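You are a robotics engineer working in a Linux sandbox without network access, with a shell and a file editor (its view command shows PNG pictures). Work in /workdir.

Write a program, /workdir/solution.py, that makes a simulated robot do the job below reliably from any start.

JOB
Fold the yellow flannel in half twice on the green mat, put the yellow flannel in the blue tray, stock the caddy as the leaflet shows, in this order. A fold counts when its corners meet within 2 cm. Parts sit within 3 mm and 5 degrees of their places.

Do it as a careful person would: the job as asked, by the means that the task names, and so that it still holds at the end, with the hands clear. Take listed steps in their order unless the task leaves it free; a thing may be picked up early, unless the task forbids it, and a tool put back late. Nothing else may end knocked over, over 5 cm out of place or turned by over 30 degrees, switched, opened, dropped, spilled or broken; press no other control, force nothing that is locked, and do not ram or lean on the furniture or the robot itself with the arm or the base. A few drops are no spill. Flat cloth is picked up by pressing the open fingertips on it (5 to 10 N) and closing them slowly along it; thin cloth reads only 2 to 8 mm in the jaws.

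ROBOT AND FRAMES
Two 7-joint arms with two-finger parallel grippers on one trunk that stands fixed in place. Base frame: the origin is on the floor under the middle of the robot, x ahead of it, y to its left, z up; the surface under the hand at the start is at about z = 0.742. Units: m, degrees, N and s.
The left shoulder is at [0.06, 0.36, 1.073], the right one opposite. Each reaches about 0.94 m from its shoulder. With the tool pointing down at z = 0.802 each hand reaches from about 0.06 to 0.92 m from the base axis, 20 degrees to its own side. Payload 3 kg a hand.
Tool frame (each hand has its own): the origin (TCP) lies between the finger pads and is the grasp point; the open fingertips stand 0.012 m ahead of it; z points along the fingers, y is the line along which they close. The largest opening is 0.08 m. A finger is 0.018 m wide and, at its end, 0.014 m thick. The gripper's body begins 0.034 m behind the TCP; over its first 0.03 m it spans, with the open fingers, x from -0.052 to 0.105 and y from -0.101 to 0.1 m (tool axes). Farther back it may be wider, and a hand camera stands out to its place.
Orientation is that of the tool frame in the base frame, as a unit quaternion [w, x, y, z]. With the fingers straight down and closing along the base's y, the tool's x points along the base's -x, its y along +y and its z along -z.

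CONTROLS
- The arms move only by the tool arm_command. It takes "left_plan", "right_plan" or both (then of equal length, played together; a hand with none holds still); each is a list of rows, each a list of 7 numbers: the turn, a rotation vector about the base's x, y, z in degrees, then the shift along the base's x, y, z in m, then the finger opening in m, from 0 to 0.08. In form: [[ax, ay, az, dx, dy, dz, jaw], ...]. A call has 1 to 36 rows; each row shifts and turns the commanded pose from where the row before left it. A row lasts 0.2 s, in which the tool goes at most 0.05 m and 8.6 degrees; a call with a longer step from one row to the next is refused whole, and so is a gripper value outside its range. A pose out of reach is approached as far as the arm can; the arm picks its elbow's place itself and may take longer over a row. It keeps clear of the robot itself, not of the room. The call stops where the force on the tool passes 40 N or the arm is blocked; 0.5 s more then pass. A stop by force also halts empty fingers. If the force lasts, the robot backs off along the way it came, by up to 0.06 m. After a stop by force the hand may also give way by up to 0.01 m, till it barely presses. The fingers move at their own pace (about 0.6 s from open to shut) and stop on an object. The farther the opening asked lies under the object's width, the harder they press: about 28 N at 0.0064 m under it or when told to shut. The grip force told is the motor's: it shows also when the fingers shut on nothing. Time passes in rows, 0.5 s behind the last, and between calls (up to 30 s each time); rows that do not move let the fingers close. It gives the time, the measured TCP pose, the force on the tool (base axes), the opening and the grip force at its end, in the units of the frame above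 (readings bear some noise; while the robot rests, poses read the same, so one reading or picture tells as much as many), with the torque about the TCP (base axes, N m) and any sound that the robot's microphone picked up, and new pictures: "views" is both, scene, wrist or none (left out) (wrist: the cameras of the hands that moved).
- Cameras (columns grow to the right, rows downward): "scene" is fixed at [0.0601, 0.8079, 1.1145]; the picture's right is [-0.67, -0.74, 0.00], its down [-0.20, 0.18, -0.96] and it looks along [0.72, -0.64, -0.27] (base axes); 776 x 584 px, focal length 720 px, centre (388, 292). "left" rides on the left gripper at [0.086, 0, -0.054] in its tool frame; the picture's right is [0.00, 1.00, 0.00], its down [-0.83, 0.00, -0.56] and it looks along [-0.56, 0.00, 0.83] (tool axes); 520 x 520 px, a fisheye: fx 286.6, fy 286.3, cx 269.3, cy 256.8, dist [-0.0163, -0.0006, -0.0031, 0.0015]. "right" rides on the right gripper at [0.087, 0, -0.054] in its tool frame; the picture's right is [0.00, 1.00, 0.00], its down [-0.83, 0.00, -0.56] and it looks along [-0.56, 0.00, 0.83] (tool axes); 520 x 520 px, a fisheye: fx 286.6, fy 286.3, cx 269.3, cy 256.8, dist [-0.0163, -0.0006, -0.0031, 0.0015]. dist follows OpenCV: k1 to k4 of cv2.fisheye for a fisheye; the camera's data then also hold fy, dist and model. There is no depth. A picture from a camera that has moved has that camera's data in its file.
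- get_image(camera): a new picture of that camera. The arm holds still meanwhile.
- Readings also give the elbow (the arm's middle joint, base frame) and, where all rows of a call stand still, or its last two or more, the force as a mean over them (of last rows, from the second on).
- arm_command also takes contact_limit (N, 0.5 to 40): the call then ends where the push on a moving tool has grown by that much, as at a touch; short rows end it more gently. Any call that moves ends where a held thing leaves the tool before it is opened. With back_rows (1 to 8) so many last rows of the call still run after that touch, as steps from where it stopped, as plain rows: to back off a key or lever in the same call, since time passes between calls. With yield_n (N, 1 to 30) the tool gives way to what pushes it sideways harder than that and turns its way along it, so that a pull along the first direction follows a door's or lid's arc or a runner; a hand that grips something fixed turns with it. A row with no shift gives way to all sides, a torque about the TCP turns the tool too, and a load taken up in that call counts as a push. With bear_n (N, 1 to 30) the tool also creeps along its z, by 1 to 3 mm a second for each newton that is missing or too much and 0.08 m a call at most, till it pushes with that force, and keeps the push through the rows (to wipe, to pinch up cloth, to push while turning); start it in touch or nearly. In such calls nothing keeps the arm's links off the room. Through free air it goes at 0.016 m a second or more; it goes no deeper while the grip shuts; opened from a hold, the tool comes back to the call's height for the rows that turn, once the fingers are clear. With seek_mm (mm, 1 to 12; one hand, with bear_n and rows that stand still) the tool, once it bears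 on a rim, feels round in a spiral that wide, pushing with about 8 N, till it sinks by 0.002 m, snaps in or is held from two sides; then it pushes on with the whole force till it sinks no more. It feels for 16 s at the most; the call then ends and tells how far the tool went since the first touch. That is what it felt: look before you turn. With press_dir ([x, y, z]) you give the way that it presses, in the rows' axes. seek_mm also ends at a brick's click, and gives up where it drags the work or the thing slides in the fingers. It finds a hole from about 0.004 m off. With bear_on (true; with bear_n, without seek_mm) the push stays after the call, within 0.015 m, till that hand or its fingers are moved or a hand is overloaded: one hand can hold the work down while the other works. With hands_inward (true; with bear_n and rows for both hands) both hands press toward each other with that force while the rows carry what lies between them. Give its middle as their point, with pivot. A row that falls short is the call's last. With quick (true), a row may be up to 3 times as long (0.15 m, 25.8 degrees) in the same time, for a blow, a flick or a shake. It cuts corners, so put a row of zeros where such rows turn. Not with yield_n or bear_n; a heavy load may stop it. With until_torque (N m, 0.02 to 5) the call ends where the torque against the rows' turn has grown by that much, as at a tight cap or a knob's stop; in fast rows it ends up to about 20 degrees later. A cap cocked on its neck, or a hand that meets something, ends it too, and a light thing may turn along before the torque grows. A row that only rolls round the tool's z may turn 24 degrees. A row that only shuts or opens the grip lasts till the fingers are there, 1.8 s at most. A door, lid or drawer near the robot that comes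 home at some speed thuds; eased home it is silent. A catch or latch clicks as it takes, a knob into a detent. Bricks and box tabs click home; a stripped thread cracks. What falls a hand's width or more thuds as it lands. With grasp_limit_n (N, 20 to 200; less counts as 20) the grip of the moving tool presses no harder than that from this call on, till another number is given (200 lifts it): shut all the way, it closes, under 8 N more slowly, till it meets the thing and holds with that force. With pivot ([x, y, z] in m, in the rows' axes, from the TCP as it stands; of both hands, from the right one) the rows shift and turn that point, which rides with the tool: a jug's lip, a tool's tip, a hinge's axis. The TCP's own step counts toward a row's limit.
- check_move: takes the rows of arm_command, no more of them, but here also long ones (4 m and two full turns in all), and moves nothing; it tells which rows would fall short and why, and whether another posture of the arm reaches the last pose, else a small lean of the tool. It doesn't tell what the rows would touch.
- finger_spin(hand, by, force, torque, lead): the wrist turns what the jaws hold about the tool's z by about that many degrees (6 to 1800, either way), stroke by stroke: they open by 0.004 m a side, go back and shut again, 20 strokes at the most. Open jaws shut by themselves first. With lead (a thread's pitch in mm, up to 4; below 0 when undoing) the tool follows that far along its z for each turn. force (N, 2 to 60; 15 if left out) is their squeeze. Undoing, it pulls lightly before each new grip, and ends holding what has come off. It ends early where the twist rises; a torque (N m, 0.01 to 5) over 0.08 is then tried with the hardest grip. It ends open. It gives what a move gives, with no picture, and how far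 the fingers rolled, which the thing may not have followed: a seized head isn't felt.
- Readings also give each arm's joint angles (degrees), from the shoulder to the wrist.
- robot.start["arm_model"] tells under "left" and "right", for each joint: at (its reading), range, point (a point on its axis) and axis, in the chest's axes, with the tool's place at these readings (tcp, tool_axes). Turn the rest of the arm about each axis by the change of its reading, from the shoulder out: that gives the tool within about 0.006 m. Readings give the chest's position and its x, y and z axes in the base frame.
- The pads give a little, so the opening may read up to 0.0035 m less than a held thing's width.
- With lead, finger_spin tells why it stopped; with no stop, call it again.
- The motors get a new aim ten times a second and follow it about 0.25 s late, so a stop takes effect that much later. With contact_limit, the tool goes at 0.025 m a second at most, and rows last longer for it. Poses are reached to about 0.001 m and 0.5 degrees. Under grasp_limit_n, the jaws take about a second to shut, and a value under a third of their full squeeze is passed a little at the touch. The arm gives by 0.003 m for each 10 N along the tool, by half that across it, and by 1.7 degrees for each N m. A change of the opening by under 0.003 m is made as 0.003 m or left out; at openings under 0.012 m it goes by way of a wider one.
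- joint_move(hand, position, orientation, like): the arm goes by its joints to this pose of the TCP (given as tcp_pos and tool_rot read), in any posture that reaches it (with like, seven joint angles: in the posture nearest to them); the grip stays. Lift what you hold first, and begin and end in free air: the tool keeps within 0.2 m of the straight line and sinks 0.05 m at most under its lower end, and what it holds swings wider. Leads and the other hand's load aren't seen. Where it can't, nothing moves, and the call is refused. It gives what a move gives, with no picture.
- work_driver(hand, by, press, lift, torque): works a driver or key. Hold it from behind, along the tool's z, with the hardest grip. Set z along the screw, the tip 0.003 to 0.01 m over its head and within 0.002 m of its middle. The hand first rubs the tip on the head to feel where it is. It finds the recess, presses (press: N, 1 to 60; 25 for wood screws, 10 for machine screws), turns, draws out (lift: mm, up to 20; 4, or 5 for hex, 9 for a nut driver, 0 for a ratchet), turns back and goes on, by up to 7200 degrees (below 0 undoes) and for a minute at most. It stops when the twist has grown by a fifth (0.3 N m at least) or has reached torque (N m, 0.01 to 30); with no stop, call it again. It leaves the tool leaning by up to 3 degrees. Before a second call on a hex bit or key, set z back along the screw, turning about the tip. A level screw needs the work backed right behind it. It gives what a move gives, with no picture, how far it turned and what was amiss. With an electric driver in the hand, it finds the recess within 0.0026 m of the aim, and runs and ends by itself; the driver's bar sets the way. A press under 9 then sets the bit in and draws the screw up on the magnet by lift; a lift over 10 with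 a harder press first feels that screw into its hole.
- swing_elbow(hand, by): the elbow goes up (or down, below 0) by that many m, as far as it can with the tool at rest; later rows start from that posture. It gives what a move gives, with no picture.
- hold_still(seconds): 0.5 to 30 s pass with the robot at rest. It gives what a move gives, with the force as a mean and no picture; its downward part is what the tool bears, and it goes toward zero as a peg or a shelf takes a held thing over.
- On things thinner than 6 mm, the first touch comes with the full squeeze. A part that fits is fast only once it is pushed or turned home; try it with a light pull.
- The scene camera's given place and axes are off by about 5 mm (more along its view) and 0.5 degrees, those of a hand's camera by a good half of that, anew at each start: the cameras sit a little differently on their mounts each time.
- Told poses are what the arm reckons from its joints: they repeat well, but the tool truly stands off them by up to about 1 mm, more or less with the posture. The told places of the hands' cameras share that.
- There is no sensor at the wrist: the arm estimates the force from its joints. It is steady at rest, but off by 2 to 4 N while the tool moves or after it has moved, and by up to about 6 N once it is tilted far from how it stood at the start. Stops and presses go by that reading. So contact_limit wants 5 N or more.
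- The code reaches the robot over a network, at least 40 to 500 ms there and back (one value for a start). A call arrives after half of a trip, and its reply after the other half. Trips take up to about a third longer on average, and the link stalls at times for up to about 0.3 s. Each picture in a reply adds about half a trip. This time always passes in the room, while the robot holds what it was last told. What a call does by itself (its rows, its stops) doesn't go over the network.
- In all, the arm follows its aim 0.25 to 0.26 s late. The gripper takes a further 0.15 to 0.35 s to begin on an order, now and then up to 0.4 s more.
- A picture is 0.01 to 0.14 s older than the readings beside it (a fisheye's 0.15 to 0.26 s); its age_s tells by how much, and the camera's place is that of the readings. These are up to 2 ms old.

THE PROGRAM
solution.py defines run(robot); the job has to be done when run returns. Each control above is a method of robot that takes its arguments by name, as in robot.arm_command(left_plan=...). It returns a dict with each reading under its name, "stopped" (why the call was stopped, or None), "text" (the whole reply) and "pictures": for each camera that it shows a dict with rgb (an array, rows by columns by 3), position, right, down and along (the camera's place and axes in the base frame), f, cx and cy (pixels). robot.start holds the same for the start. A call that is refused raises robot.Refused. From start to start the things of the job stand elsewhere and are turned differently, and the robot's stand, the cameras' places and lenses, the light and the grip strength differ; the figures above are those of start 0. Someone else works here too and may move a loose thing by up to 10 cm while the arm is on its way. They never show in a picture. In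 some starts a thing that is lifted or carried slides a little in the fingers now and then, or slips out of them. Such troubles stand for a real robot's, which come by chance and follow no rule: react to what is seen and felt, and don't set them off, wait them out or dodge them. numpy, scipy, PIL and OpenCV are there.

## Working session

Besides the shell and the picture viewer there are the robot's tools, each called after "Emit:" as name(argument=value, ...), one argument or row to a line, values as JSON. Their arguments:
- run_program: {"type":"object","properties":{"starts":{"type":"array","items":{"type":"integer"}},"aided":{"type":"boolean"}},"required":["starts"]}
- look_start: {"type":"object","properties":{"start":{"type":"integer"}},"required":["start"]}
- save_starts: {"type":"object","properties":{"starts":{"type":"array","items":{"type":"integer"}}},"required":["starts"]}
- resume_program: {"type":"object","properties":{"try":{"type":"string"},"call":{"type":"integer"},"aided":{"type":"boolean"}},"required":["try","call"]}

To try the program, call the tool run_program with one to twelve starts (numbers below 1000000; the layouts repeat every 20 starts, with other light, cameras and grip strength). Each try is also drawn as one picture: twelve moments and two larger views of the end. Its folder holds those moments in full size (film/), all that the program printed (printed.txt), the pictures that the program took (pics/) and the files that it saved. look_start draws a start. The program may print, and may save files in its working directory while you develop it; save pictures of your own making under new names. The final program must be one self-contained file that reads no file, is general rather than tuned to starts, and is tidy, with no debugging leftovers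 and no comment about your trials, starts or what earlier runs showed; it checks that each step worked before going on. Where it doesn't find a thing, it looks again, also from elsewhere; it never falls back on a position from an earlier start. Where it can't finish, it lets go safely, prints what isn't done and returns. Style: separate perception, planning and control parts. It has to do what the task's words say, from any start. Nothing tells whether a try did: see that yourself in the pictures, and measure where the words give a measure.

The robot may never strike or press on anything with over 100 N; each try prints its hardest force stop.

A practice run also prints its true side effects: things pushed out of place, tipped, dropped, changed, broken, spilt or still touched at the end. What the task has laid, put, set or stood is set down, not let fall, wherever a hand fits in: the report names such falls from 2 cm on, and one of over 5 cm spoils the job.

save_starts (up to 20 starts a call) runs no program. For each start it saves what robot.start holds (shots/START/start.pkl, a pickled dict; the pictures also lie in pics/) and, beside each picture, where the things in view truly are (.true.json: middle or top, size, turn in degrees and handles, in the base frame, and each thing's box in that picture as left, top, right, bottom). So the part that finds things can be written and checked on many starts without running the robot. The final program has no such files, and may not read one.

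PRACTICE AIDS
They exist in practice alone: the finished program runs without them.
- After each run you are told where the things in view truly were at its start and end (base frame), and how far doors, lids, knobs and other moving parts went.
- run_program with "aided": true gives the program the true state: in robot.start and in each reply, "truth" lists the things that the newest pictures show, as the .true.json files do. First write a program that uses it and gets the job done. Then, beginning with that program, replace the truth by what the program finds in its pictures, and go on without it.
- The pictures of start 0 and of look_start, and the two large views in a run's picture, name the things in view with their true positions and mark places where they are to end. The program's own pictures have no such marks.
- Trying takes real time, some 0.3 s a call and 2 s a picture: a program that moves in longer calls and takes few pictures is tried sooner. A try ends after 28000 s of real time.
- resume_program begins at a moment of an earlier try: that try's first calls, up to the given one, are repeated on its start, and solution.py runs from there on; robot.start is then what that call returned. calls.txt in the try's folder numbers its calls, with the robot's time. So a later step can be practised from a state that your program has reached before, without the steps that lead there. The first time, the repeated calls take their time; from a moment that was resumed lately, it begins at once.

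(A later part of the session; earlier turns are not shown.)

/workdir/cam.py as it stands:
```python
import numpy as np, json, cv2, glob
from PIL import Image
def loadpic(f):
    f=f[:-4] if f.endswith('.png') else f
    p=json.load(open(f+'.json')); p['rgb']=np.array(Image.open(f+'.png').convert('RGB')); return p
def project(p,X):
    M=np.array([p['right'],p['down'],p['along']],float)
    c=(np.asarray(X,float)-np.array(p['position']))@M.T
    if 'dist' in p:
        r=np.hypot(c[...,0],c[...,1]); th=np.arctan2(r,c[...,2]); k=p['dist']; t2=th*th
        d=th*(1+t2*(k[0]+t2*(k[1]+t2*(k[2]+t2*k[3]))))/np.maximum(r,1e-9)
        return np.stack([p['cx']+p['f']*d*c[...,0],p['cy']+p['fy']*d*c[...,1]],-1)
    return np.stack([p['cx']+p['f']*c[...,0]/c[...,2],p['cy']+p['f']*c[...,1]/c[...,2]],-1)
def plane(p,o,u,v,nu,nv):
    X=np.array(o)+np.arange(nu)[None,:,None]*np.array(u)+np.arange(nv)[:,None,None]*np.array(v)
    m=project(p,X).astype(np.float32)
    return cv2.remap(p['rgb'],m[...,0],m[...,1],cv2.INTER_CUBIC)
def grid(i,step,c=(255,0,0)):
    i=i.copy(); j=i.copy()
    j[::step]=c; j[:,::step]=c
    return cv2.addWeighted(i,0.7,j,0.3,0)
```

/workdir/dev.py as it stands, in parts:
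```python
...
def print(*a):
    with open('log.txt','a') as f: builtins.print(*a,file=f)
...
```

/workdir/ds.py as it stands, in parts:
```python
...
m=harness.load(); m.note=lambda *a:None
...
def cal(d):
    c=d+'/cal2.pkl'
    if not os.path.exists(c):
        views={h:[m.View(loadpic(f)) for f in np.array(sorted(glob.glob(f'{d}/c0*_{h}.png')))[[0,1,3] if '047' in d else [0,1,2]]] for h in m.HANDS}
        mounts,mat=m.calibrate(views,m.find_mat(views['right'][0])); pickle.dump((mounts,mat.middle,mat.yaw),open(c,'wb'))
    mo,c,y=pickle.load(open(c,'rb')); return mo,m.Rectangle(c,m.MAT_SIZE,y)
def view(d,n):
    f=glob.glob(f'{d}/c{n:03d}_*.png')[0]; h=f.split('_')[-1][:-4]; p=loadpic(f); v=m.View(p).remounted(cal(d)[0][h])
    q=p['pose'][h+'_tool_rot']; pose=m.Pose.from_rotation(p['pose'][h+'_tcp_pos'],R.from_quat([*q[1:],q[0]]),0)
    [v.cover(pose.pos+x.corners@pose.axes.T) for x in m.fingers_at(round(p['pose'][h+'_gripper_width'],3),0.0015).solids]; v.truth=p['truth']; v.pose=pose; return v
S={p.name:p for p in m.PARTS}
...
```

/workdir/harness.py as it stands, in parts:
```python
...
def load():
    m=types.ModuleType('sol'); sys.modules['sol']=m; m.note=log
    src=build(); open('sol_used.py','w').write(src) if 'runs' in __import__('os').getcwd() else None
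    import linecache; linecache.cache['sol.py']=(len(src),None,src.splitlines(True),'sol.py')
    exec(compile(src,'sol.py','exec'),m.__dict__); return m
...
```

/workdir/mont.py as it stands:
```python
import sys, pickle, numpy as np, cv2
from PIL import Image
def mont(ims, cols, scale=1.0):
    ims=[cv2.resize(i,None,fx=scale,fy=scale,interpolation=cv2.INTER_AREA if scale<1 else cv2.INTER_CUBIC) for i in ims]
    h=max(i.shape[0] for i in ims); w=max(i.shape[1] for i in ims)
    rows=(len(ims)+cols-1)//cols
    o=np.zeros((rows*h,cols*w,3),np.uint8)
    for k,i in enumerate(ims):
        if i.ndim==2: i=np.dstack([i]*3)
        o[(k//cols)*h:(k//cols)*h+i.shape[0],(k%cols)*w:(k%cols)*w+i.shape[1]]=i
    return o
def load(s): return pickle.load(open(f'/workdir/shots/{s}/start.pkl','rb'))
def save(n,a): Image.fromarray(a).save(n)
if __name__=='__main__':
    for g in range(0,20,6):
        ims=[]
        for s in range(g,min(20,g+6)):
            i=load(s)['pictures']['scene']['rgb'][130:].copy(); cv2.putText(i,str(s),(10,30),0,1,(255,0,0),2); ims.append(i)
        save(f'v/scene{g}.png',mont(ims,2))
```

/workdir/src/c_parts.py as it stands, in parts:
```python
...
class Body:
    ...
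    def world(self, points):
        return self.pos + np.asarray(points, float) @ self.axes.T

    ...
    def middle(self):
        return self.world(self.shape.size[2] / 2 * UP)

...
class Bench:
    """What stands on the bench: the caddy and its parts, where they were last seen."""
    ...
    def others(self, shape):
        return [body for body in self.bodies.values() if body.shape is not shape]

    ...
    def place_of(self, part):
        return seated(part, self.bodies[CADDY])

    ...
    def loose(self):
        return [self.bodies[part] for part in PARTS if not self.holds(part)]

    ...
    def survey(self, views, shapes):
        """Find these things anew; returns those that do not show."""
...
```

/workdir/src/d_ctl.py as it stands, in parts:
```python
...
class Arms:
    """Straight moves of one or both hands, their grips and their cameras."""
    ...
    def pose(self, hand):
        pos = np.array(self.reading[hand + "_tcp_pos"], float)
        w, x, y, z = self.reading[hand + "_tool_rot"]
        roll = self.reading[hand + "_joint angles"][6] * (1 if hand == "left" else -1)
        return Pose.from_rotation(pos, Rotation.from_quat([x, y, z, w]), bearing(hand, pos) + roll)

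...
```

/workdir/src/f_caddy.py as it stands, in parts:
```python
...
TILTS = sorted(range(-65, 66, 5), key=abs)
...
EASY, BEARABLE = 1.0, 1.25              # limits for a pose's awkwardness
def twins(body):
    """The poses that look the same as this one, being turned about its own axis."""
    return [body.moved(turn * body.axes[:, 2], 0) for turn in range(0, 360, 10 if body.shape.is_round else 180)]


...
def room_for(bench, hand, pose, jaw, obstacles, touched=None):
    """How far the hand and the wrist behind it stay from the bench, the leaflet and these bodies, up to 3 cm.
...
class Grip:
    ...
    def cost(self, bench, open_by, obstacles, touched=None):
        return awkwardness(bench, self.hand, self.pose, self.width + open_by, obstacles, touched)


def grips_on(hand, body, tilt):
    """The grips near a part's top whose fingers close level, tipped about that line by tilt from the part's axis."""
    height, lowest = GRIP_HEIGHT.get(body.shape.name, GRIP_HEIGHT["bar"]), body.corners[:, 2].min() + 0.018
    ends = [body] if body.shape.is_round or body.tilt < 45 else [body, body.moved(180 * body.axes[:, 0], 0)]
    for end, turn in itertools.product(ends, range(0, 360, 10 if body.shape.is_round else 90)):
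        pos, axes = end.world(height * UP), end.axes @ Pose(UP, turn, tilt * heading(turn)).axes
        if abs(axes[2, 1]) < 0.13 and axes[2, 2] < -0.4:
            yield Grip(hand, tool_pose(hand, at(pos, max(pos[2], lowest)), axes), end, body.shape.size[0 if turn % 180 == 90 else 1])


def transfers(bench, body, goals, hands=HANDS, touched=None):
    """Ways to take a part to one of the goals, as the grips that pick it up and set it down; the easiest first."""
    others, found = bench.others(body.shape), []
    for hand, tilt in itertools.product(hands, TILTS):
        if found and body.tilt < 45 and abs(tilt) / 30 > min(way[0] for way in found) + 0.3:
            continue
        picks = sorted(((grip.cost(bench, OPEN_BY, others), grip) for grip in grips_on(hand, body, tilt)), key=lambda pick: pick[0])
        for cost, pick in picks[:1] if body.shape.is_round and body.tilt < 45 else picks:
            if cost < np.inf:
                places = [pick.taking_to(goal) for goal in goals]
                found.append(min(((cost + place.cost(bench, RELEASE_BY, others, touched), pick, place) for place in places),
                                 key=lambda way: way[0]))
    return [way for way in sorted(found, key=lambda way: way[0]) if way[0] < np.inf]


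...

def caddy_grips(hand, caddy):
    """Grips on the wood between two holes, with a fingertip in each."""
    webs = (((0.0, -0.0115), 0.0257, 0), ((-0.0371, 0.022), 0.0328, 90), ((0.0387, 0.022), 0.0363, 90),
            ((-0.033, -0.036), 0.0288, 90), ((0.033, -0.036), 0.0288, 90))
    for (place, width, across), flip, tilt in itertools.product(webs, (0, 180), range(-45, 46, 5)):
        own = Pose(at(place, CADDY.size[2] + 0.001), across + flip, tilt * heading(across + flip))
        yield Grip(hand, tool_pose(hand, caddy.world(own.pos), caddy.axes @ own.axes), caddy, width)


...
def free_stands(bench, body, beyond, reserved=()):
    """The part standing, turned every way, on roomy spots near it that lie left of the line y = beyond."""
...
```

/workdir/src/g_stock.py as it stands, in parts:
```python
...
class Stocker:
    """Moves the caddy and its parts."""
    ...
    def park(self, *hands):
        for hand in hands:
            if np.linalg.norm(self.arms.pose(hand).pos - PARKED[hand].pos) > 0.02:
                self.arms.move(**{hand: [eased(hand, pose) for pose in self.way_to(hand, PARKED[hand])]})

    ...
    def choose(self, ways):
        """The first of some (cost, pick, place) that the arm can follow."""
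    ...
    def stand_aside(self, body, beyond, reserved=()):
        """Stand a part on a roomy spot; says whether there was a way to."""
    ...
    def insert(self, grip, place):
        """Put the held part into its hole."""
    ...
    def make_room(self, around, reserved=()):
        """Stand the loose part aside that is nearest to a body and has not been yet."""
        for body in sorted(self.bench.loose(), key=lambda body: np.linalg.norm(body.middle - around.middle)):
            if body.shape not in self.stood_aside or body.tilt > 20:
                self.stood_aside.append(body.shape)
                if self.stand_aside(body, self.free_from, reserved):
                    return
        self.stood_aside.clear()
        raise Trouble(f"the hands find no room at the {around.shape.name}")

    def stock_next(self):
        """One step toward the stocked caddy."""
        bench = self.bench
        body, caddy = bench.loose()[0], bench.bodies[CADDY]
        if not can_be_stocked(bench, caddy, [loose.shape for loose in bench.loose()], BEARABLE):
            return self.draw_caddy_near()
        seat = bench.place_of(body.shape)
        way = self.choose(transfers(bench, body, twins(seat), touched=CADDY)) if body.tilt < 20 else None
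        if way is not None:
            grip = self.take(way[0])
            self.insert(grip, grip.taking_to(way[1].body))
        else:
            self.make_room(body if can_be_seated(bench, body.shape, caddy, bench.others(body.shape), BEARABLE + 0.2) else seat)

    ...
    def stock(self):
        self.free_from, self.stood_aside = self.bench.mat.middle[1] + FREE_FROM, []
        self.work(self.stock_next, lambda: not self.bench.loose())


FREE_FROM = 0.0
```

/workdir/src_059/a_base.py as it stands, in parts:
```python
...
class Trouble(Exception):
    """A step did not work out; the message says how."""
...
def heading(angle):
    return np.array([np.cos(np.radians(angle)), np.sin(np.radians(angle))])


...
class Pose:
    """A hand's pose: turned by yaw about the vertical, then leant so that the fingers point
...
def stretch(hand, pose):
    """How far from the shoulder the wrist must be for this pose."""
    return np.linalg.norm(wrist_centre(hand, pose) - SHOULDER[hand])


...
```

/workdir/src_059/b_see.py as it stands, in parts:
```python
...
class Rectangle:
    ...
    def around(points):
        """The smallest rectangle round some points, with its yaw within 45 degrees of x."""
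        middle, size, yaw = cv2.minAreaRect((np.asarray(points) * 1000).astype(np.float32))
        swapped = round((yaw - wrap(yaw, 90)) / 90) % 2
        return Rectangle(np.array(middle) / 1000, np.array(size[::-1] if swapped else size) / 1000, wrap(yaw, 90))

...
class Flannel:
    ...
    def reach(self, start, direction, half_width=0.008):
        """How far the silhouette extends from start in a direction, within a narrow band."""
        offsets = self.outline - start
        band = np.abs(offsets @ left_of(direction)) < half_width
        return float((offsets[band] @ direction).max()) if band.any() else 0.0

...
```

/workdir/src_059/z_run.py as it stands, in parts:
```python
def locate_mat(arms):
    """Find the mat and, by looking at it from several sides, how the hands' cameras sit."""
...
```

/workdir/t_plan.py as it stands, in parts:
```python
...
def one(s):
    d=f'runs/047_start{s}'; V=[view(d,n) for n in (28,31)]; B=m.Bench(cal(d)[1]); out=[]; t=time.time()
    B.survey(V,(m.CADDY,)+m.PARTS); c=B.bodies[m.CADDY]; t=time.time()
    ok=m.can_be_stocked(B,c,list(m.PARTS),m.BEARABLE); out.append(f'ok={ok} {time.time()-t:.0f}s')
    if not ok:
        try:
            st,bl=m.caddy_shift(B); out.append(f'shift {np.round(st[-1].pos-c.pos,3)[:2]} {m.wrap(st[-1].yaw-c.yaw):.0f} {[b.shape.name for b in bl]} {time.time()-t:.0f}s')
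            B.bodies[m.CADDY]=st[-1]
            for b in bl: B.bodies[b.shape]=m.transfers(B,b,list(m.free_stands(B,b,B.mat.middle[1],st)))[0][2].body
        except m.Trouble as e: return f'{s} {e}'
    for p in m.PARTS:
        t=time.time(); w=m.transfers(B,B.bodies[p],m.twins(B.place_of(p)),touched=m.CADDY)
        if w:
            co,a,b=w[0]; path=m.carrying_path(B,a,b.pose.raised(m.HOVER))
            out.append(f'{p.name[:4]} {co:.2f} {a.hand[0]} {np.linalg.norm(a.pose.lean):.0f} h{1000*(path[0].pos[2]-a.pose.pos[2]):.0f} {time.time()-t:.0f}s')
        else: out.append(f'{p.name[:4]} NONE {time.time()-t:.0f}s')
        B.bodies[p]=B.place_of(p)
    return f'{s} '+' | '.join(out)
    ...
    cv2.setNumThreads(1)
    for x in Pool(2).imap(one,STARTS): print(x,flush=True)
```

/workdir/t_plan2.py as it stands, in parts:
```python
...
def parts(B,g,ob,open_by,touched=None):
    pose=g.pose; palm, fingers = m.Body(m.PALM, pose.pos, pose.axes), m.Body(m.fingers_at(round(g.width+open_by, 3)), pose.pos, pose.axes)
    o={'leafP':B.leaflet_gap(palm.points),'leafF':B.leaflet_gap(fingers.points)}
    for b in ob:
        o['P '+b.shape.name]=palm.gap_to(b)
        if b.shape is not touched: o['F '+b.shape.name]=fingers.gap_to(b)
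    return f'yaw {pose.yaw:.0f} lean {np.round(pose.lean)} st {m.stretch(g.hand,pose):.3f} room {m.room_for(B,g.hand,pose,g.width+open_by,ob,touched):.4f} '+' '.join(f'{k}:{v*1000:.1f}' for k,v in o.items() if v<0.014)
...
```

```bash
cd /workdir; python - <<'EOF'
p='src/f_caddy.py'; s=open(p).read()
s=s.replace('''    """The grips near a part's top whose fingers close level, tipped about that line by tilt from the part's axis."""''',
'''    """The grips near a part's top whose fingers close level, tipped about that line by tilt from the part's axis.
    Those that are tipped far stay a little short of the axis, which adds to the arm's reach."""''')
s=s.replace('''        pos, axes = end.world(height * UP), end.axes @ Pose(UP, turn, tilt * heading(turn)).axes
''','''        short = np.sign(tilt) * (abs(tilt) > 35) * (0.006 if body.shape.is_round or turn % 180 else 0.011)
        pos, axes = end.world(at(-short * heading(turn), height)), end.axes @ Pose(UP, turn, tilt * heading(turn)).axes
''')
s=s.replace('''def caddy_grips(''','''def hard_to_seat(bench):
    """The loose parts that could not go straight to their places with ease when their turn comes."""
    trial = copy.copy(bench)
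    trial.bodies = dict(bench.bodies)
    for body in bench.loose():
        seat = bench.place_of(body.shape)
        ways = transfers(trial, body, twins(seat), CADDY) if body.tilt < 20 else []
        if not ways or ways[0][0] > EASY + BEARABLE - 0.4:
            yield body
        trial.bodies[body.shape] = seat


def caddy_grips(''')
s=s.replace("def transfers(bench, body, goals, hands=HANDS, touched=None):","def transfers(bench, body, goals, touched=None):").replace("for hand, tilt in itertools.product(hands, TILTS):","for hand, tilt in itertools.product(HANDS, TILTS):")
open(p,'w').write(s)
p='src/g_stock.py'; s=open(p).read()
s=s.replace('''        seat = bench.place_of(body.shape)
        way = self.choose(transfers(bench, body, twins(seat), touched=CADDY))''','''        for awkward in hard_to_seat(bench):
            if self.try_aside(awkward):
                return
        seat = bench.place_of(body.shape)
        way = self.choose(transfers(bench, body, twins(seat), CADDY))''')
old=s[s.index("        for body in sorted(self.bench.loose(), key"):s.index("    def stock_next")]
s=s.replace(old,'''        for body in sorted(self.bench.loose(), key=lambda body: np.linalg.norm(body.middle - around.middle)):
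            if self.try_aside(body, reserved):
                return
        self.stood_aside.clear()
        raise Trouble(f"the hands find no room at the {around.shape.name}")

    def try_aside(self, body, reserved=()):
        """Stand a part aside unless it stands aside already; says whether that was done."""
        if body.shape in self.stood_aside and body.tilt < 20:
            return False
        done = self.stand_aside(body, self.free_from, reserved)
        self.stood_aside += [body.shape] * done
        return done

''')
open(p,'w').write(s)
s=open('t_plan.py').read()
s=s.replace("    for p in m.PARTS:\n","""    for b in list(m.hard_to_seat(B)):
        w=m.transfers(B,b,list(m.free_stands(B,b,B.mat.middle[1])))
        if w: B.bodies[b.shape]=w[0][2].body; out.append(f'ASIDE {b.shape.name} {w[0][0]:.2f} yaw{w[0][1].pose.yaw:.0f} t{np.linalg.norm(w[0][1].pose.lean):.0f} st{m.stretch(w[0][1].hand,w[0][1].pose):.3f} to {np.round(w[0][2].body.pos[:2],2)}')
        else: out.append(f'STUCK {b.shape.name}')
    for p in m.PARTS:
""")
open('t_plan.py','w').write(s)
EOF
OMP_NUM_THREADS=1 timeout 570 python t_plan.py
```

```text
0 ok=False 0s | shift [-0.044  0.009] 0 [] 1s | grey 0.09 l 0 h71 1s | oran 0.14 l 0 h102 1s | bott 0.09 l 0 h73 1s | red  0.28 l 5 h91 0s | whit 0.73 l 5 h92 0s | blue 1.02 l 10 h93 0s
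3 ok=False 0s | shift [-0.068  0.018] 0 ['blue bar'] 4s | grey 0.85 l 15 h41 1s | oran 0.05 l 0 h41 1s | bott 0.84 l 25 h39 1s | red  1.56 l 25 h81 0s | whit 0.91 l 10 h91 0s | blue 0.63 l 0 h39 0s
5 ok=True 0s | grey 0.36 l 10 h102 1s | oran 1.01 l 15 h52 1s | bott 0.84 l 20 h41 1s | red  0.06 l 0 h42 0s | whit 0.66 l 0 h41 0s | blue 0.77 l 5 h81 0s
7 ok=True 0s | STUCK grey bob | grey NONE 0s | oran 0.35 l 5 h71 1s | bott 0.07 l 0 h41 0s | red  0.09 l 0 h111 0s | whit 0.57 l 0 h41 0s | blue 0.62 l 0 h51 0s
8 ok=True 0s | ASIDE white bar 1.80 yaw-40 t35 st0.693 to [0.77 0.45] | grey 0.68 l 20 h72 1s | oran 0.24 l 5 h71 1s | bott 0.05 l 0 h41 0s | red  0.31 l 0 h42 0s | whit 0.61 l 0 h111 0s | blue 0.78 l 0 h51 0s
9 ok=False 0s | shift [-0.025  0.002] -60 [] 2s | grey 0.05 l 0 h71 1s | oran 0.08 l 0 h41 0s | bott 0.10 l 0 h41 0s | red  1.47 l 15 h91 0s | whit 1.47 l 15 h111 1s | blue 1.01 l 10 h111 0s
11 ok=False 0s | shift [-0.025  0.003] -60 [] 2s | grey 0.14 l 0 h41 0s | oran 0.11 l 0 h41 0s | bott 0.10 l 0 h92 1s | red  0.67 l 15 h91 0s | whit 0.88 l 10 h91 0s | blue 0.87 l 10 h112 0s
12 ok=False 0s | shift [-0.045 -0.007] 0 [] 1s | grey 0.54 l 5 h41 1s | oran 0.17 l 0 h41 1s | bott 0.14 l 5 h41 0s | red  1.56 l 25 h91 0s | whit 1.21 l 15 h91 1s | blue 0.86 l 5 h111 0s
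13 ok=False 0s | shift [-0.045  0.002] 27 [] 2s | grey 0.03 l 0 h72 0s | oran 0.18 l 5 h41 0s | bott 0.85 l 20 h91 1s | red  0.28 l 0 h41 0s | whit 0.63 l 0 h51 0s | blue 1.16 l 15 h81 0s
14 ok=True 0s | ASIDE red bar 0.41 yaw-72 t5 st0.579 to [0.74 0.05] | grey 0.84 l 20 h41 1s | oran 0.02 l 0 h71 0s | bott 0.02 l 0 h41 0s | red  1.87 l 30 h39 0s | whit 1.05 l 10 h111 0s | blue 0.86 l 2 h41 0s
17 ok=True 0s | ASIDE blue bar 3.14 yaw-178 t45 st0.707 to [0.77 0.55] | grey 0.51 l 15 h81 1s | oran 0.61 l 15 h51 1s | bott 0.60 l 11 h71 1s | red  0.05 l 0 h71 0s | whit 0.53 l 0 h41 0s | blue 0.56 l 0 h41 0s
18 ok=False 0s | shift [-0.02   0.015] 27 [] 1s | grey 0.01 l 0 h41 0s | oran 0.18 l 5 h41 1s | bott 0.67 l 20 h41 1s | red  0.17 l 0 h71 0s | whit 0.72 l 4 h91 0s | blue 0.91 l 10 h81 0s
```

```bash
cd /workdir; cat > t_plan3.py <<'EOF'
from ds import *
exec(open('t_plan2.py').read().split('for s,name')[0])
d=f'runs/047_start7'; V=[view(d,n) for n in (28,31)]; B=m.Bench(cal(d)[1]); B.survey(V,(m.CADDY,)+m.PARTS)
p=m.PARTS[0]; b=B.bodies[p]; ob=B.others(p)
G=[g for t in m.TILTS for h in m.HANDS for g in m.grips_on(h,b,t) if m.stretch(h,g.pose)<0.713]
G.sort(key=lambda g:(g.cost(B,m.OPEN_BY,ob),-m.room_for(B,g.hand,g.pose,g.width+m.OPEN_BY,ob)))
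for g in G[:12]: print('  best pick',g.hand,round(g.cost(B,m.OPEN_BY,ob),2),parts(B,g,ob,m.OPEN_BY))
print([(x.shape.name,np.round(x.pos,3)) for x in B.bodies.values()])
import json,glob
for s in range(20):
    T=json.load(open(glob.glob(f'shots/{s}/pics/*scene.true.json')[0])) if glob.glob(f'shots/{s}/pics/*scene.true.json') else None
    if T is None: print(glob.glob(f'shots/{s}/*'),glob.glob(f'shots/{s}/*/*')); break
    T=T if isinstance(T,list) else T.get('things',T)
    print(s,[(t['name'][:10],round(float(np.hypot(t['centre'][0]-0.06,t['centre'][1]-0.36)),3)) for t in T if any(k in t['name'] for k in('bob','bar','bottle')) and np.hypot(t['centre'][0]-0.06,t['centre'][1]-0.36)>0.8])
EOF
OMP_NUM_THREADS=1 timeout 570 python t_plan3.py
```

```text
  best pick left inf yaw -180 lean [40. -0.] st 0.711 room 0.0068 P caddy:6.8
  best pick left inf yaw -200 lean [ 38. -14.] st 0.711 room 0.0060 P caddy:6.0
  best pick left inf yaw -190 lean [39. -7.] st 0.710 room 0.0054 P caddy:5.4
  best pick left inf yaw -210 lean [ 39. -22.] st 0.711 room 0.0010 P caddy:1.0 F caddy:13.8
  best pick left inf yaw -200 lean [ 42. -15.] st 0.708 room 0.0009 P caddy:0.9
  best pick left inf yaw -190 lean [44. -8.] st 0.707 room 0.0009 P caddy:0.9
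  best pick left inf yaw -180 lean [45. -0.] st 0.708 room 0.0009 P caddy:0.9
  best pick left inf yaw -170 lean [44.  8.] st 0.709 room 0.0008 P caddy:0.8
  best pick left inf yaw -220 lean [ 42. -35.] st 0.712 room -0.0023 P caddy:-2.3 F caddy:11.0
  best pick left inf yaw -210 lean [ 43. -25.] st 0.709 room -0.0049 P caddy:-4.9 F caddy:12.7
  best pick left inf yaw -200 lean [ 47. -17.] st 0.707 room -0.0049 P caddy:-4.9
  best pick left inf yaw -190 lean [49. -9.] st 0.707 room -0.0050 P caddy:-5.0
[('caddy', array([0.822, 0.228, 0.74 ])), ('red bar', array([0.8  , 0.443, 0.74 ])), ('blue bar', array([0.624, 0.231, 0.74 ])), ('orange bob', array([0.645, 0.148, 0.74 ])), ('bottle', array([0.627, 0.389, 0.74 ])), ('white bar', array([0.71 , 0.234, 0.74 ])), ('grey bob', array([0.942, 0.242, 0.74 ]))]
0 []
1 []
2 []
3 [('polish bot', 0.845)]
4 []
5 []
6 []
7 [('small felt', 0.892)]
8 [('compound b', 0.842)]
9 []
10 []
11 []
12 []
13 []
14 []
15 []
16 []
17 [('compound b', 0.897)]
18 []
19 []
```

```bash
cd /workdir; python - <<'EOF'
p='src/f_caddy.py'; s=open(p).read()
s=s.replace('''end.world(at(-short * heading(turn), height))''','''end.world(at(-short * heading(turn), height + 0.004 * (abs(tilt) > 35)))''')
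s=s.replace("ways[0][0] > EASY + BEARABLE - 0.4:","ways[0][0] > 2:")
open(p,'w').write(s)
p='src/g_stock.py'; s=open(p).read()
s=s.replace("FREE_FROM = 0.0","FREE_FROM = 0.2")
open(p,'w').write(s)
EOF
sed -i 's/for x in Pool(2).imap(one,STARTS)/for x in Pool(2).imap(one,[int(a) for a in sys.argv[1:]] or STARTS)/' t_plan.py; OMP_NUM_THREADS=1 timeout 570 python t_plan.py 7 17 8
cat > solution.py <<'EOF'
import sys; sys.path.insert(0,'/workdir')
import harness, numpy as np
from harness import log
def f(m,p):
    A=m.Arms(p); mat,_=m.locate_mat(A); S=m.Stocker(A,mat); S.stock(); S.park('left','right'); print('done',p.n)
def run(robot): harness.run(robot,f)
EOF
```

```text
7 ok=True 0s | ASIDE grey bob 2.95 yaw-180 t40 st0.709 to [0.7  0.02] | grey 0.56 l 15 h39 1s | oran 0.35 l 5 h71 1s | bott 0.07 l 0 h41 0s | red  0.09 l 0 h111 0s | whit 0.57 l 0 h41 0s | blue 0.62 l 0 h51 0s
17 ok=True 0s | ASIDE blue bar 2.74 yaw-178 t40 st0.709 to [0.77 0.55] | grey 0.51 l 15 h81 1s | oran 0.61 l 15 h51 2s | bott 0.60 l 11 h71 1s | red  0.05 l 0 h71 0s | whit 0.53 l 0 h41 0s | blue 0.56 l 0 h41 0s
8 ok=True 0s | ASIDE white bar 1.80 yaw-40 t35 st0.693 to [0.77 0.45] | grey 0.68 l 20 h72 1s | oran 0.24 l 5 h71 1s | bott 0.05 l 0 h41 0s | red  0.31 l 0 h42 0s | whit 0.61 l 0 h111 0s | blue 0.78 l 0 h51 0s
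```

Emit:
run_program(
  starts=[100,102,103,104,107,108,109,111,112,113,117,119],
  aided=true,
)

```text
start 100: the program ran to its end; ended at 331 s after 190 calls; force stops 0; side effects: none; picture: runs/060_start100/film.png
truly, at the start (base frame, m): yellow flannel middle [0.716, -0.055, 0.763], its own corners [[0.7, 0.06, 0.743], [0.766, -0.032, 0.745], [0.678, -0.168, 0.743], [0.727, -0.04, 0.784]], 20% lying open; green mat top [0.758, -0.02, 0.742], turned -90.0 degrees; tray top [0.728, -0.36, 0.744], turned -90.0 degrees; polishing caddy middle [0.847, 0.211, 0.758], turned 90.0 degrees; polish bottle middle [0.674, 0.305, 0.783], turned -44.0 degrees; large felt bob middle [0.567, 0.486, 0.771], turned -173.0 degrees; small felt bob middle [0.701, 0.447, 0.773], turned -116.0 degrees; compound bar middle [0.614, 0.239, 0.767], turned 113.0 degrees; compound bar middle [0.631, 0.386, 0.767], turned 55.0 degrees; compound bar middle [0.752, 0.365, 0.767], turned 10.0 degrees; blue tray middle [0.728, -0.36, 0.755], turned -90.0 degrees
truly, at the end (base frame, m): yellow flannel middle [0.716, -0.055, 0.763], its own corners [[0.7, 0.06, 0.743], [0.766, -0.032, 0.745], [0.678, -0.168, 0.743], [0.727, -0.04, 0.784]], 20% lying open; tray top [0.728, -0.36, 0.744], turned -90.0 degrees; polishing caddy middle [0.803, 0.224, 0.757], turned 93.0 degrees; polish bottle middle [0.784, 0.154, 0.798], turned -71.0 degrees; large felt bob middle [0.78, 0.224, 0.784], turned 118.0 degrees; small felt bob middle [0.777, 0.295, 0.785], turned -105.0 degrees; compound bar middle [0.838, 0.227, 0.781], turned 92.0 degrees; compound bar middle [0.835, 0.292, 0.78], turned 92.0 degrees; compound bar middle [0.842, 0.16, 0.782], turned 93.0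 degrees; blue tray middle [0.728, -0.36, 0.755], turned -90.0 degrees
done 190

start 102: the program ran to its end; ended at 70 s after 34 calls; force stops 0; side effects: none; picture: runs/060_start102/film.png
truly, at the start (base frame, m): yellow flannel middle [0.753, -0.175, 0.76], its own corners [[0.768, -0.07, 0.743], [0.799, -0.175, 0.743], [0.661, -0.215, 0.743], [0.739, -0.171, 0.786]], 22% lying open; green mat top [0.758, -0.12, 0.742], turned -90.0 degrees; tray top [0.728, -0.46, 0.744], turned -90.0 degrees; polishing caddy middle [0.839, 0.196, 0.756], turned 87.0 degrees; polish bottle middle [0.731, 0.328, 0.783], turned -99.0 degrees; large felt bob middle [0.713, 0.167, 0.771], turned 60.0 degrees; small felt bob middle [0.732, 0.258, 0.773], turned -14.0 degrees; compound bar middle [0.579, 0.157, 0.767], turned 73.0 degrees; compound bar middle [0.674, 0.448, 0.767], turned 170.0 degrees; compound bar middle [0.624, 0.242, 0.767], turned 163.0 degrees; blue tray middle [0.728, -0.46, 0.755], turned -90.0 degrees
truly, at the end (base frame, m): yellow flannel middle [0.753, -0.175, 0.76], its own corners [[0.768, -0.07, 0.743], [0.799, -0.175, 0.743], [0.661, -0.215, 0.743], [0.739, -0.171, 0.786]], 22% lying open; green mat top [0.758, -0.12, 0.742], turned -90.0 degrees; tray top [0.728, -0.46, 0.744], turned -90.0 degrees; polishing caddy middle [0.839, 0.167, 0.757], turned 53.0 degrees; polish bottle middle [0.731, 0.328, 0.783], turned -99.0 degrees; large felt bob middle [0.713, 0.167, 0.771], turned 60.0 degrees; small felt bob middle [0.732, 0.258, 0.773], turned -14.0 degrees; compound bar middle [0.579, 0.157, 0.767], turned 73.0 degrees; compound bar middle [0.674, 0.448, 0.767], turned 170.0 degrees; compound bar middle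 [0.624, 0.242, 0.767], turned 163.0 degrees; blue tray middle [0.728, -0.46, 0.755], turned -90.0 degrees
EXC Trouble('the left hand fell short of [0.6   0.279 1.06 ]') at call 34

start 103: the program ran to its end; ended at 769 s after 309 calls; force stops 0; side effects: none; picture: runs/060_start103/film.png
truly, at the start (base frame, m): yellow flannel middle [0.774, -0.187, 0.764], its own corners [[0.724, -0.105, 0.743], [0.807, -0.16, 0.743], [0.736, -0.298, 0.748], [0.801, -0.217, 0.789]], 19% lying open; green mat top [0.758, -0.22, 0.742], turned -90.0 degrees; tray top [0.728, -0.56, 0.744], turned -90.0 degrees; polishing caddy middle [0.876, 0.14, 0.756], turned 16.0 degrees; polish bottle middle [0.796, -0.055, 0.785], turned 86.0 degrees; large felt bob middle [0.587, 0.169, 0.771], turned -169.0 degrees; small felt bob middle [0.643, 0.046, 0.773], turned 98.0 degrees; compound bar middle [0.702, 0.322, 0.767], turned 159.0 degrees; compound bar middle [0.59, 0.096, 0.767], turned -178.0 degrees; compound bar middle [0.705, 0.156, 0.767], turned 56.0 degrees
truly, at the end (base frame, m): yellow flannel middle [0.774, -0.187, 0.764], its own corners [[0.724, -0.105, 0.743], [0.807, -0.16, 0.743], [0.736, -0.298, 0.748], [0.801, -0.217, 0.789]], 19% lying open; green mat top [0.758, -0.22, 0.742], turned -90.0 degrees; tray top [0.728, -0.56, 0.744], turned -90.0 degrees; polishing caddy middle [0.806, 0.157, 0.756], turned 16.0 degrees; polish bottle middle [0.796, -0.055, 0.785], turned 86.0 degrees; large felt bob middle [0.799, 0.179, 0.783], turned -143.0 degrees; small felt bob middle [0.868, 0.197, 0.785], turned 85.0 degrees; compound bar middle [0.702, 0.322, 0.767], turned 159.0 degrees; compound bar middle [0.59, 0.096, 0.767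], turned -178.0 degrees; compound bar middle [0.687, 0.25, 0.767], turned 80.0 degrees; blue tray middle [0.728, -0.56, 0.755], turned -90.0 degrees
EXC Trouble('the grey bob is not where it was') at call 309

start 104: the program ran to its end; ended at 358 s after 194 calls; force stops 0; side effects: none; picture: runs/060_start104/film.png
truly, at the start (base frame, m): yellow flannel middle [0.732, -0.138, 0.761], its own corners [[0.688, -0.034, 0.743], [0.77, -0.1, 0.743], [0.679, -0.243, 0.743], [0.811, -0.172, 0.743]], 21% lying open; green mat top [0.758, -0.07, 0.742], turned -90.0 degrees; tray top [0.728, -0.41, 0.744], turned -90.0 degrees; polishing caddy middle [0.858, 0.25, 0.756], turned 39.0 degrees; polish bottle middle [0.585, 0.263, 0.783], turned 79.0 degrees; large felt bob middle [0.681, 0.234, 0.771], turned 175.0 degrees; small felt bob middle [0.818, 0.395, 0.773], turned 4.0 degrees; compound bar middle [0.696, 0.299, 0.767], turned 84.0 degrees; compound bar middle [0.666, 0.35, 0.767], turned -177.0 degrees; compound bar middle [0.57, 0.191, 0.767], turned 31.0 degrees; blue tray middle [0.728, -0.41, 0.755], turned -90.0 degrees
truly, at the end (base frame, m): yellow flannel middle [0.732, -0.138, 0.761], its own corners [[0.688, -0.034, 0.743], [0.77, -0.1, 0.743], [0.679, -0.243, 0.743], [0.811, -0.172, 0.743]], 21% lying open; green mat top [0.758, -0.07, 0.742], turned -90.0 degrees; tray top [0.728, -0.41, 0.744], turned -90.0 degrees; polishing caddy middle [0.833, 0.253, 0.756], turned 13.0 degrees; polish bottle middle [0.759, 0.259, 0.795], turned 101.0 degrees; large felt bob middle [0.827, 0.274, 0.783], turned 137.0 degrees; small felt bob middle [0.897, 0.29, 0.785], turned -3.0 degrees; compound bar middle [0.841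, 0.219, 0.779], turned 13.0 degrees; compound bar middle [0.905, 0.233, 0.779], turned -167.0 degrees; compound bar middle [0.777, 0.204, 0.779], turned 13.0 degrees; blue tray middle [0.728, -0.41, 0.755], turned -90.0 degrees
done 194

start 107: the program ran to its end; ended at 267 s after 181 calls; force stops 0; side effects: none; picture: runs/060_start107/film.png
truly, at the start (base frame, m): yellow flannel middle [0.751, -0.152, 0.761], its own corners [[0.78, -0.047, 0.743], [0.808, -0.159, 0.743], [0.64, -0.212, 0.744], [0.755, -0.175, 0.782]], 24% lying open; tray top [0.778, -0.46, 0.744], turned -90.0 degrees; polishing caddy middle [0.823, 0.228, 0.756], turned -77.0 degrees; polish bottle middle [0.628, 0.389, 0.783], turned -106.0 degrees; large felt bob middle [0.646, 0.148, 0.771], turned 20.0 degrees; small felt bob middle [0.944, 0.241, 0.773], turned 164.0 degrees; compound bar middle [0.711, 0.234, 0.767], turned -72.0 degrees; compound bar middle [0.801, 0.442, 0.767], turned -80.0 degrees; compound bar middle [0.625, 0.231, 0.767], turned 88.0 degrees; blue tray middle [0.778, -0.46, 0.755], turned -90.0 degrees
truly, at the end (base frame, m): yellow flannel middle [0.751, -0.152, 0.761], its own corners [[0.78, -0.047, 0.743], [0.808, -0.159, 0.743], [0.64, -0.212, 0.744], [0.755, -0.175, 0.782]], 24% lying open; green mat top [0.808, -0.12, 0.742], turned -90.0 degrees; tray top [0.778, -0.46, 0.744], turned -90.0 degrees; polishing caddy middle [0.822, 0.229, 0.756], turned -77.0 degrees; polish bottle middle [0.827, 0.301, 0.795], turned -133.0 degrees; large felt bob middle [0.842, 0.233, 0.783], turned 23.0 degrees; small felt bob middle [0.858, 0.165, 0.785], turned -104.0 degrees; compound bar middle [0.787, 0.221, 0.779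], turned -77.0 degrees; compound bar middle [0.801, 0.156, 0.779], turned -77.0 degrees; compound bar middle [0.772, 0.285, 0.779], turned 103.0 degrees; blue tray middle [0.778, -0.46, 0.755], turned -90.0 degrees
done 181

start 108: the program ran to its end; ended at 289 s after 176 calls; force stops 0; side effects: none; picture: runs/060_start108/film.png
truly, at the start (base frame, m): yellow flannel middle [0.698, -0.112, 0.764], its own corners [[0.664, 0.002, 0.743], [0.737, -0.081, 0.743], [0.678, -0.24, 0.743], [0.741, -0.109, 0.76]], 19% lying open; green mat top [0.758, -0.07, 0.742], turned -90.0 degrees; tray top [0.728, -0.41, 0.744], turned -90.0 degrees; polishing caddy middle [0.823, 0.24, 0.757], turned -69.0 degrees; polish bottle middle [0.662, 0.379, 0.783], turned 35.0 degrees; large felt bob middle [0.571, 0.222, 0.771], turned -71.0 degrees; small felt bob middle [0.582, 0.37, 0.773], turned -115.0 degrees; compound bar middle [0.9, 0.422, 0.767], turned -39.0 degrees; compound bar middle [0.689, 0.268, 0.767], turned -12.0 degrees; compound bar middle [0.66, 0.199, 0.767], turned -171.0 degrees; blue tray middle [0.728, -0.41, 0.755], turned -90.0 degrees
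truly, at the end (base frame, m): yellow flannel middle [0.698, -0.112, 0.764], its own corners [[0.664, 0.002, 0.743], [0.737, -0.081, 0.743], [0.678, -0.24, 0.743], [0.741, -0.109, 0.76]], 19% lying open; green mat top [0.758, -0.07, 0.742], turned -90.0 degrees; tray top [0.728, -0.41, 0.744], turned -90.0 degrees; polishing caddy middle [0.823, 0.24, 0.757], turned -69.0 degrees; polish bottle middle [0.819, 0.313, 0.795], turned 16.0 degrees; large felt bob middle [0.843, 0.248, 0.784], turned -60.0 degrees; small felt bob middle [0.869, 0.183, 0.787], turned -124.0 degrees; compound bar middle [0.789, 0.228, 0.781], turned -69.0 degrees; compound bar middle [0.812, 0.166, 0.781], turned -69.0 degrees; compound bar middle [0.765, 0.289, 0.78], turned -69.0 degrees; blue tray middle [0.728, -0.41, 0.755], turned -90.0 degrees
done 176

start 109: the program ran to its end; ended at 399 s after 257 calls; force stops 0; side effects: none; picture: runs/060_start109/film.png
truly, at the start (base frame, m): yellow flannel middle [0.804, -0.11, 0.761], its own corners [[0.767, -0.013, 0.743], [0.846, -0.082, 0.748], [0.761, -0.229, 0.743], [0.828, -0.108, 0.769]], 22% lying open; green mat top [0.758, -0.12, 0.742], turned -90.0 degrees; tray top [0.728, -0.46, 0.744], turned -90.0 degrees; polishing caddy middle [0.865, 0.308, 0.756], turned 137.0 degrees; polish bottle middle [0.698, 0.15, 0.783], turned -174.0 degrees; large felt bob middle [0.643, 0.367, 0.771], turned -99.0 degrees; small felt bob middle [0.592, 0.27, 0.773], turned -1.0 degrees; compound bar middle [0.631, 0.188, 0.767], turned -30.0 degrees; compound bar middle [0.692, 0.265, 0.767], turned -49.0 degrees; compound bar middle [0.569, 0.176, 0.767], turned -173.0 degrees; blue tray middle [0.728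, -0.46, 0.755], turned -90.0 degrees
truly, at the end (base frame, m): yellow flannel middle [0.804, -0.11, 0.761], its own corners [[0.767, -0.013, 0.743], [0.846, -0.082, 0.748], [0.761, -0.229, 0.743], [0.828, -0.108, 0.769]], 22% lying open; green mat top [0.758, -0.12, 0.742], turned -90.0 degrees; tray top [0.728, -0.46, 0.744], turned -90.0 degrees; polishing caddy middle [0.832, 0.313, 0.756], turned 77.0 degrees; polish bottle middle [0.794, 0.25, 0.795], turned -127.0 degrees; large felt bob middle [0.811, 0.319, 0.783], turned -71.0 degrees; small felt bob middle [0.827, 0.386, 0.785], turned 23.0 degrees; compound bar middle [0.867, 0.305, 0.779], turned -104.0 degrees; compound bar middle [0.881, 0.369, 0.779], turned -103.0 degrees; compound bar middle [0.853, 0.24, 0.779], turned -103.0 degrees; blue tray middle [0.728, -0.46, 0.755], turned -90.0 degrees
done 257

start 111: the program ran to its end; ended at 308 s after 201 calls; force stops 0; side effects: none; picture: runs/060_start111/film.png
truly, at the start (base frame, m): yellow flannel middle [0.675, -0.085, 0.761], its own corners [[0.689, 0.032, 0.743], [0.724, -0.076, 0.743], [0.583, -0.177, 0.743], [0.752, -0.163, 0.746]], 25% lying open; green mat top [0.758, -0.02, 0.742], turned -90.0 degrees; tray top [0.728, -0.36, 0.744], turned -90.0 degrees; polishing caddy middle [0.85, 0.25, 0.757], turned 141.0 degrees; polish bottle middle [0.804, 0.459, 0.783], turned -7.0 degrees; large felt bob middle [0.688, 0.419, 0.771], turned -12.0 degrees; small felt bob middle [0.75, 0.416, 0.773], turned 16.0 degrees; compound bar middle [0.591, 0.369, 0.767], turned 132.0 degrees; compound bar middle [0.592, 0.442, 0.767], turned 162.0 degrees; compound bar middle [0.615, 0.287, 0.767], turned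 97.0 degrees; blue tray middle [0.728, -0.36, 0.755], turned -90.0 degrees
truly, at the end (base frame, m): yellow flannel middle [0.675, -0.085, 0.761], its own corners [[0.689, 0.032, 0.743], [0.724, -0.076, 0.743], [0.583, -0.177, 0.743], [0.752, -0.163, 0.746]], 25% lying open; green mat top [0.758, -0.02, 0.742], turned -90.0 degrees; tray top [0.728, -0.36, 0.744], turned -90.0 degrees; polishing caddy middle [0.827, 0.258, 0.757], turned 79.0 degrees; polish bottle middle [0.791, 0.194, 0.797], turned -68.0 degrees; large felt bob middle [0.804, 0.262, 0.784], turned 7.0 degrees; small felt bob middle [0.819, 0.332, 0.785], turned 16.0 degrees; compound bar middle [0.861, 0.251, 0.781], turned 79.0 degrees; compound bar middle [0.874, 0.315, 0.78], turned 79.0 degrees; compound bar middle [0.849, 0.186, 0.782], turned 79.0 degrees; blue tray middle [0.728, -0.36, 0.755], turned -90.0 degrees
done 201

start 112: the program ran to its end; ended at 347 s after 127 calls; force stops 0; side effects: none; picture: runs/060_start112/film.png
truly, at the start (base frame, m): yellow flannel middle [0.698, 0.011, 0.764], its own corners [[0.687, 0.113, 0.743], [0.742, 0.02, 0.743], [0.613, -0.076, 0.743], [0.706, -0.007, 0.792]], 21% lying open; green mat top [0.758, 0.08, 0.742], turned -90.0 degrees; tray top [0.728, -0.26, 0.744], turned -90.0 degrees; polishing caddy middle [0.882, 0.484, 0.756], turned 73.0 degrees; polish bottle middle [0.741, 0.308, 0.784], turned 144.0 degrees; large felt bob middle [0.662, 0.407, 0.771], turned 70.0 degrees; small felt bob middle [0.738, 0.459, 0.773], turned 70.0 degrees; compound bar middle [0.594, 0.477, 0.767], turned 7.0 degrees; compound bar middle [0.645, 0.544, 0.767], turned -6.0 degrees; compound bar middle [0.657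, 0.34, 0.767], turned 149.0 degrees
truly, at the end (base frame, m): yellow flannel middle [0.698, 0.011, 0.764], its own corners [[0.687, 0.113, 0.743], [0.742, 0.02, 0.743], [0.613, -0.076, 0.743], [0.706, -0.007, 0.792]], 21% lying open; tray top [0.728, -0.26, 0.744], turned -90.0 degrees; polishing caddy middle [0.886, 0.484, 0.756], turned 72.0 degrees; polish bottle middle [0.741, 0.308, 0.784], turned 144.0 degrees; large felt bob middle [0.662, 0.407, 0.771], turned 70.0 degrees; small felt bob middle [0.738, 0.459, 0.773], turned 70.0 degrees; compound bar middle [0.594, 0.477, 0.767], turned 7.0 degrees; compound bar middle [0.645, 0.544, 0.767], turned -6.0 degrees; compound bar middle [0.657, 0.34, 0.767], turned 149.0 degrees; leaflet middle [1.097, 0.433, 0.873], turned -90.0 degrees; blue tray middle [0.728, -0.26, 0.755], turned -90.0 degrees
EXC Trouble('the fingers ran into something at the caddy') at call 127

start 113: the program ran to its end; ended at 412 s after 256 calls; force stops 0; side effects: none; picture: runs/060_start113/film.png
truly, at the start (base frame, m): yellow flannel middle [0.696, -0.038, 0.762], its own corners [[0.687, 0.071, 0.743], [0.742, -0.028, 0.743], [0.613, -0.114, 0.744], [0.718, -0.063, 0.794]], 23% lying open; green mat top [0.758, 0.03, 0.742], turned -90.0 degrees; tray top [0.728, -0.31, 0.744], turned -90.0 degrees; polishing caddy middle [0.877, 0.317, 0.757], turned -168.0 degrees; polish bottle middle [0.68, 0.305, 0.783], turned -131.0 degrees; large felt bob middle [0.789, 0.476, 0.771], turned -128.0 degrees; small felt bob middle [0.63, 0.586, 0.773], turned -92.0 degrees; compound bar middle [0.632, 0.465, 0.767], turned -54.0 degrees; compound bar middle [0.692, 0.465, 0.767], turned -148.0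 degrees; compound bar middle [0.616, 0.319, 0.767], turned 119.0 degrees; blue tray middle [0.728, -0.31, 0.755], turned -90.0 degrees
truly, at the end (base frame, m): yellow flannel middle [0.696, -0.038, 0.762], its own corners [[0.687, 0.071, 0.743], [0.742, -0.028, 0.743], [0.613, -0.114, 0.744], [0.718, -0.063, 0.794]], 23% lying open; green mat top [0.758, 0.03, 0.742], turned -90.0 degrees; tray top [0.728, -0.31, 0.744], turned -90.0 degrees; polishing caddy middle [0.83, 0.32, 0.757], turned -138.0 degrees; polish bottle middle [0.897, 0.35, 0.796], turned -131.0 degrees; large felt bob middle [0.844, 0.304, 0.784], turned -136.0 degrees; small felt bob middle [0.792, 0.258, 0.787], turned -111.0 degrees; compound bar middle [0.806, 0.348, 0.78], turned -139.0 degrees; compound bar middle [0.757, 0.304, 0.781], turned 42.0 degrees; compound bar middle [0.856, 0.392, 0.78], turned 41.0 degrees; blue tray middle [0.728, -0.31, 0.755], turned -90.0 degrees
done 256

start 117: the program ran to its end; ended at 424 s after 191 calls; force stops 0; side effects: none; picture: runs/060_start117/film.png
truly, at the start (base frame, m): yellow flannel middle [0.725, -0.003, 0.762], its own corners [[0.748, 0.111, 0.743], [0.765, -0.02, 0.744], [0.655, -0.112, 0.743], [0.722, -0.035, 0.79]], 22% lying open; green mat top [0.808, -0.02, 0.742], turned -90.0 degrees; tray top [0.778, -0.36, 0.744], turned -90.0 degrees; polishing caddy middle [0.848, 0.315, 0.756], turned -90.0 degrees; polish bottle middle [0.695, 0.213, 0.783], turned -130.0 degrees; large felt bob middle [0.627, 0.394, 0.771], turned 10.0 degrees; small felt bob middle [0.633, 0.268, 0.773], turned -6.0 degrees; compound bar middle [0.737, 0.423, 0.767], turned 62.0 degrees; compound bar middle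 [0.649, 0.538, 0.767], turned -84.0 degrees; compound bar middle [0.956, 0.318, 0.767], turned -178.0 degrees
truly, at the end (base frame, m): yellow flannel middle [0.725, -0.003, 0.762], its own corners [[0.748, 0.111, 0.743], [0.765, -0.02, 0.744], [0.655, -0.112, 0.743], [0.722, -0.035, 0.79]], 22% lying open; green mat top [0.808, -0.02, 0.742], turned -90.0 degrees; tray top [0.778, -0.36, 0.744], turned -90.0 degrees; polishing caddy middle [0.844, 0.321, 0.756], turned -91.0 degrees; polish bottle middle [0.867, 0.39, 0.795], turned -122.0 degrees; large felt bob middle [0.865, 0.321, 0.783], turned -32.0 degrees; small felt bob middle [0.864, 0.251, 0.785], turned -4.0 degrees; compound bar middle [0.808, 0.322, 0.779], turned 89.0 degrees; compound bar middle [0.806, 0.255, 0.779], turned -92.0 degrees; compound bar middle [0.809, 0.387, 0.779], turned 89.0 degrees; blue tray middle [0.778, -0.36, 0.755], turned -90.0 degrees
done 191

start 119: the program ran to its end; ended at 500 s after 304 calls; force stops 0; side effects: none; picture: runs/060_start119/film.png
truly, at the start (base frame, m): yellow flannel middle [0.696, -0.054, 0.76], its own corners [[0.681, 0.059, 0.743], [0.749, -0.023, 0.743], [0.645, -0.166, 0.743], [0.757, -0.097, 0.743]], 23% lying open; green mat top [0.758, -0.02, 0.742], turned -90.0 degrees; tray top [0.728, -0.36, 0.744], turned -90.0 degrees; polishing caddy middle [0.844, 0.327, 0.756], turned 152.0 degrees; polish bottle middle [0.639, 0.407, 0.783], turned 95.0 degrees; large felt bob middle [0.644, 0.481, 0.771], turned -89.0 degrees; small felt bob middle [0.582, 0.28, 0.773], turned 49.0 degrees; compound bar middle [0.712, 0.516, 0.767], turned -15.0 degrees; compound bar middle [0.768, 0.476, 0.767],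 turned -71.0 degrees; compound bar middle [0.676, 0.274, 0.767], turned 86.0 degrees; blue tray middle [0.728, -0.36, 0.755], turned -90.0 degrees
truly, at the end (base frame, m): yellow flannel middle [0.696, -0.054, 0.76], its own corners [[0.681, 0.059, 0.743], [0.749, -0.023, 0.743], [0.645, -0.166, 0.743], [0.757, -0.097, 0.743]], 23% lying open; green mat top [0.758, -0.02, 0.742], turned -90.0 degrees; tray top [0.728, -0.36, 0.744], turned -90.0 degrees; polishing caddy middle [0.787, 0.333, 0.756], turned 121.0 degrees; polish bottle middle [0.805, 0.261, 0.795], turned 87.0 degrees; large felt bob middle [0.769, 0.322, 0.783], turned -144.0 degrees; small felt bob middle [0.731, 0.381, 0.785], turned 16.0 degrees; compound bar middle [0.818, 0.352, 0.779], turned -59.0 degrees; compound bar middle [0.783, 0.409, 0.779], turned -60.0 degrees; compound bar middle [0.852, 0.295, 0.779], turned 121.0 degrees; blue tray middle [0.728, -0.36, 0.755], turned -90.0 degrees
done 304
```

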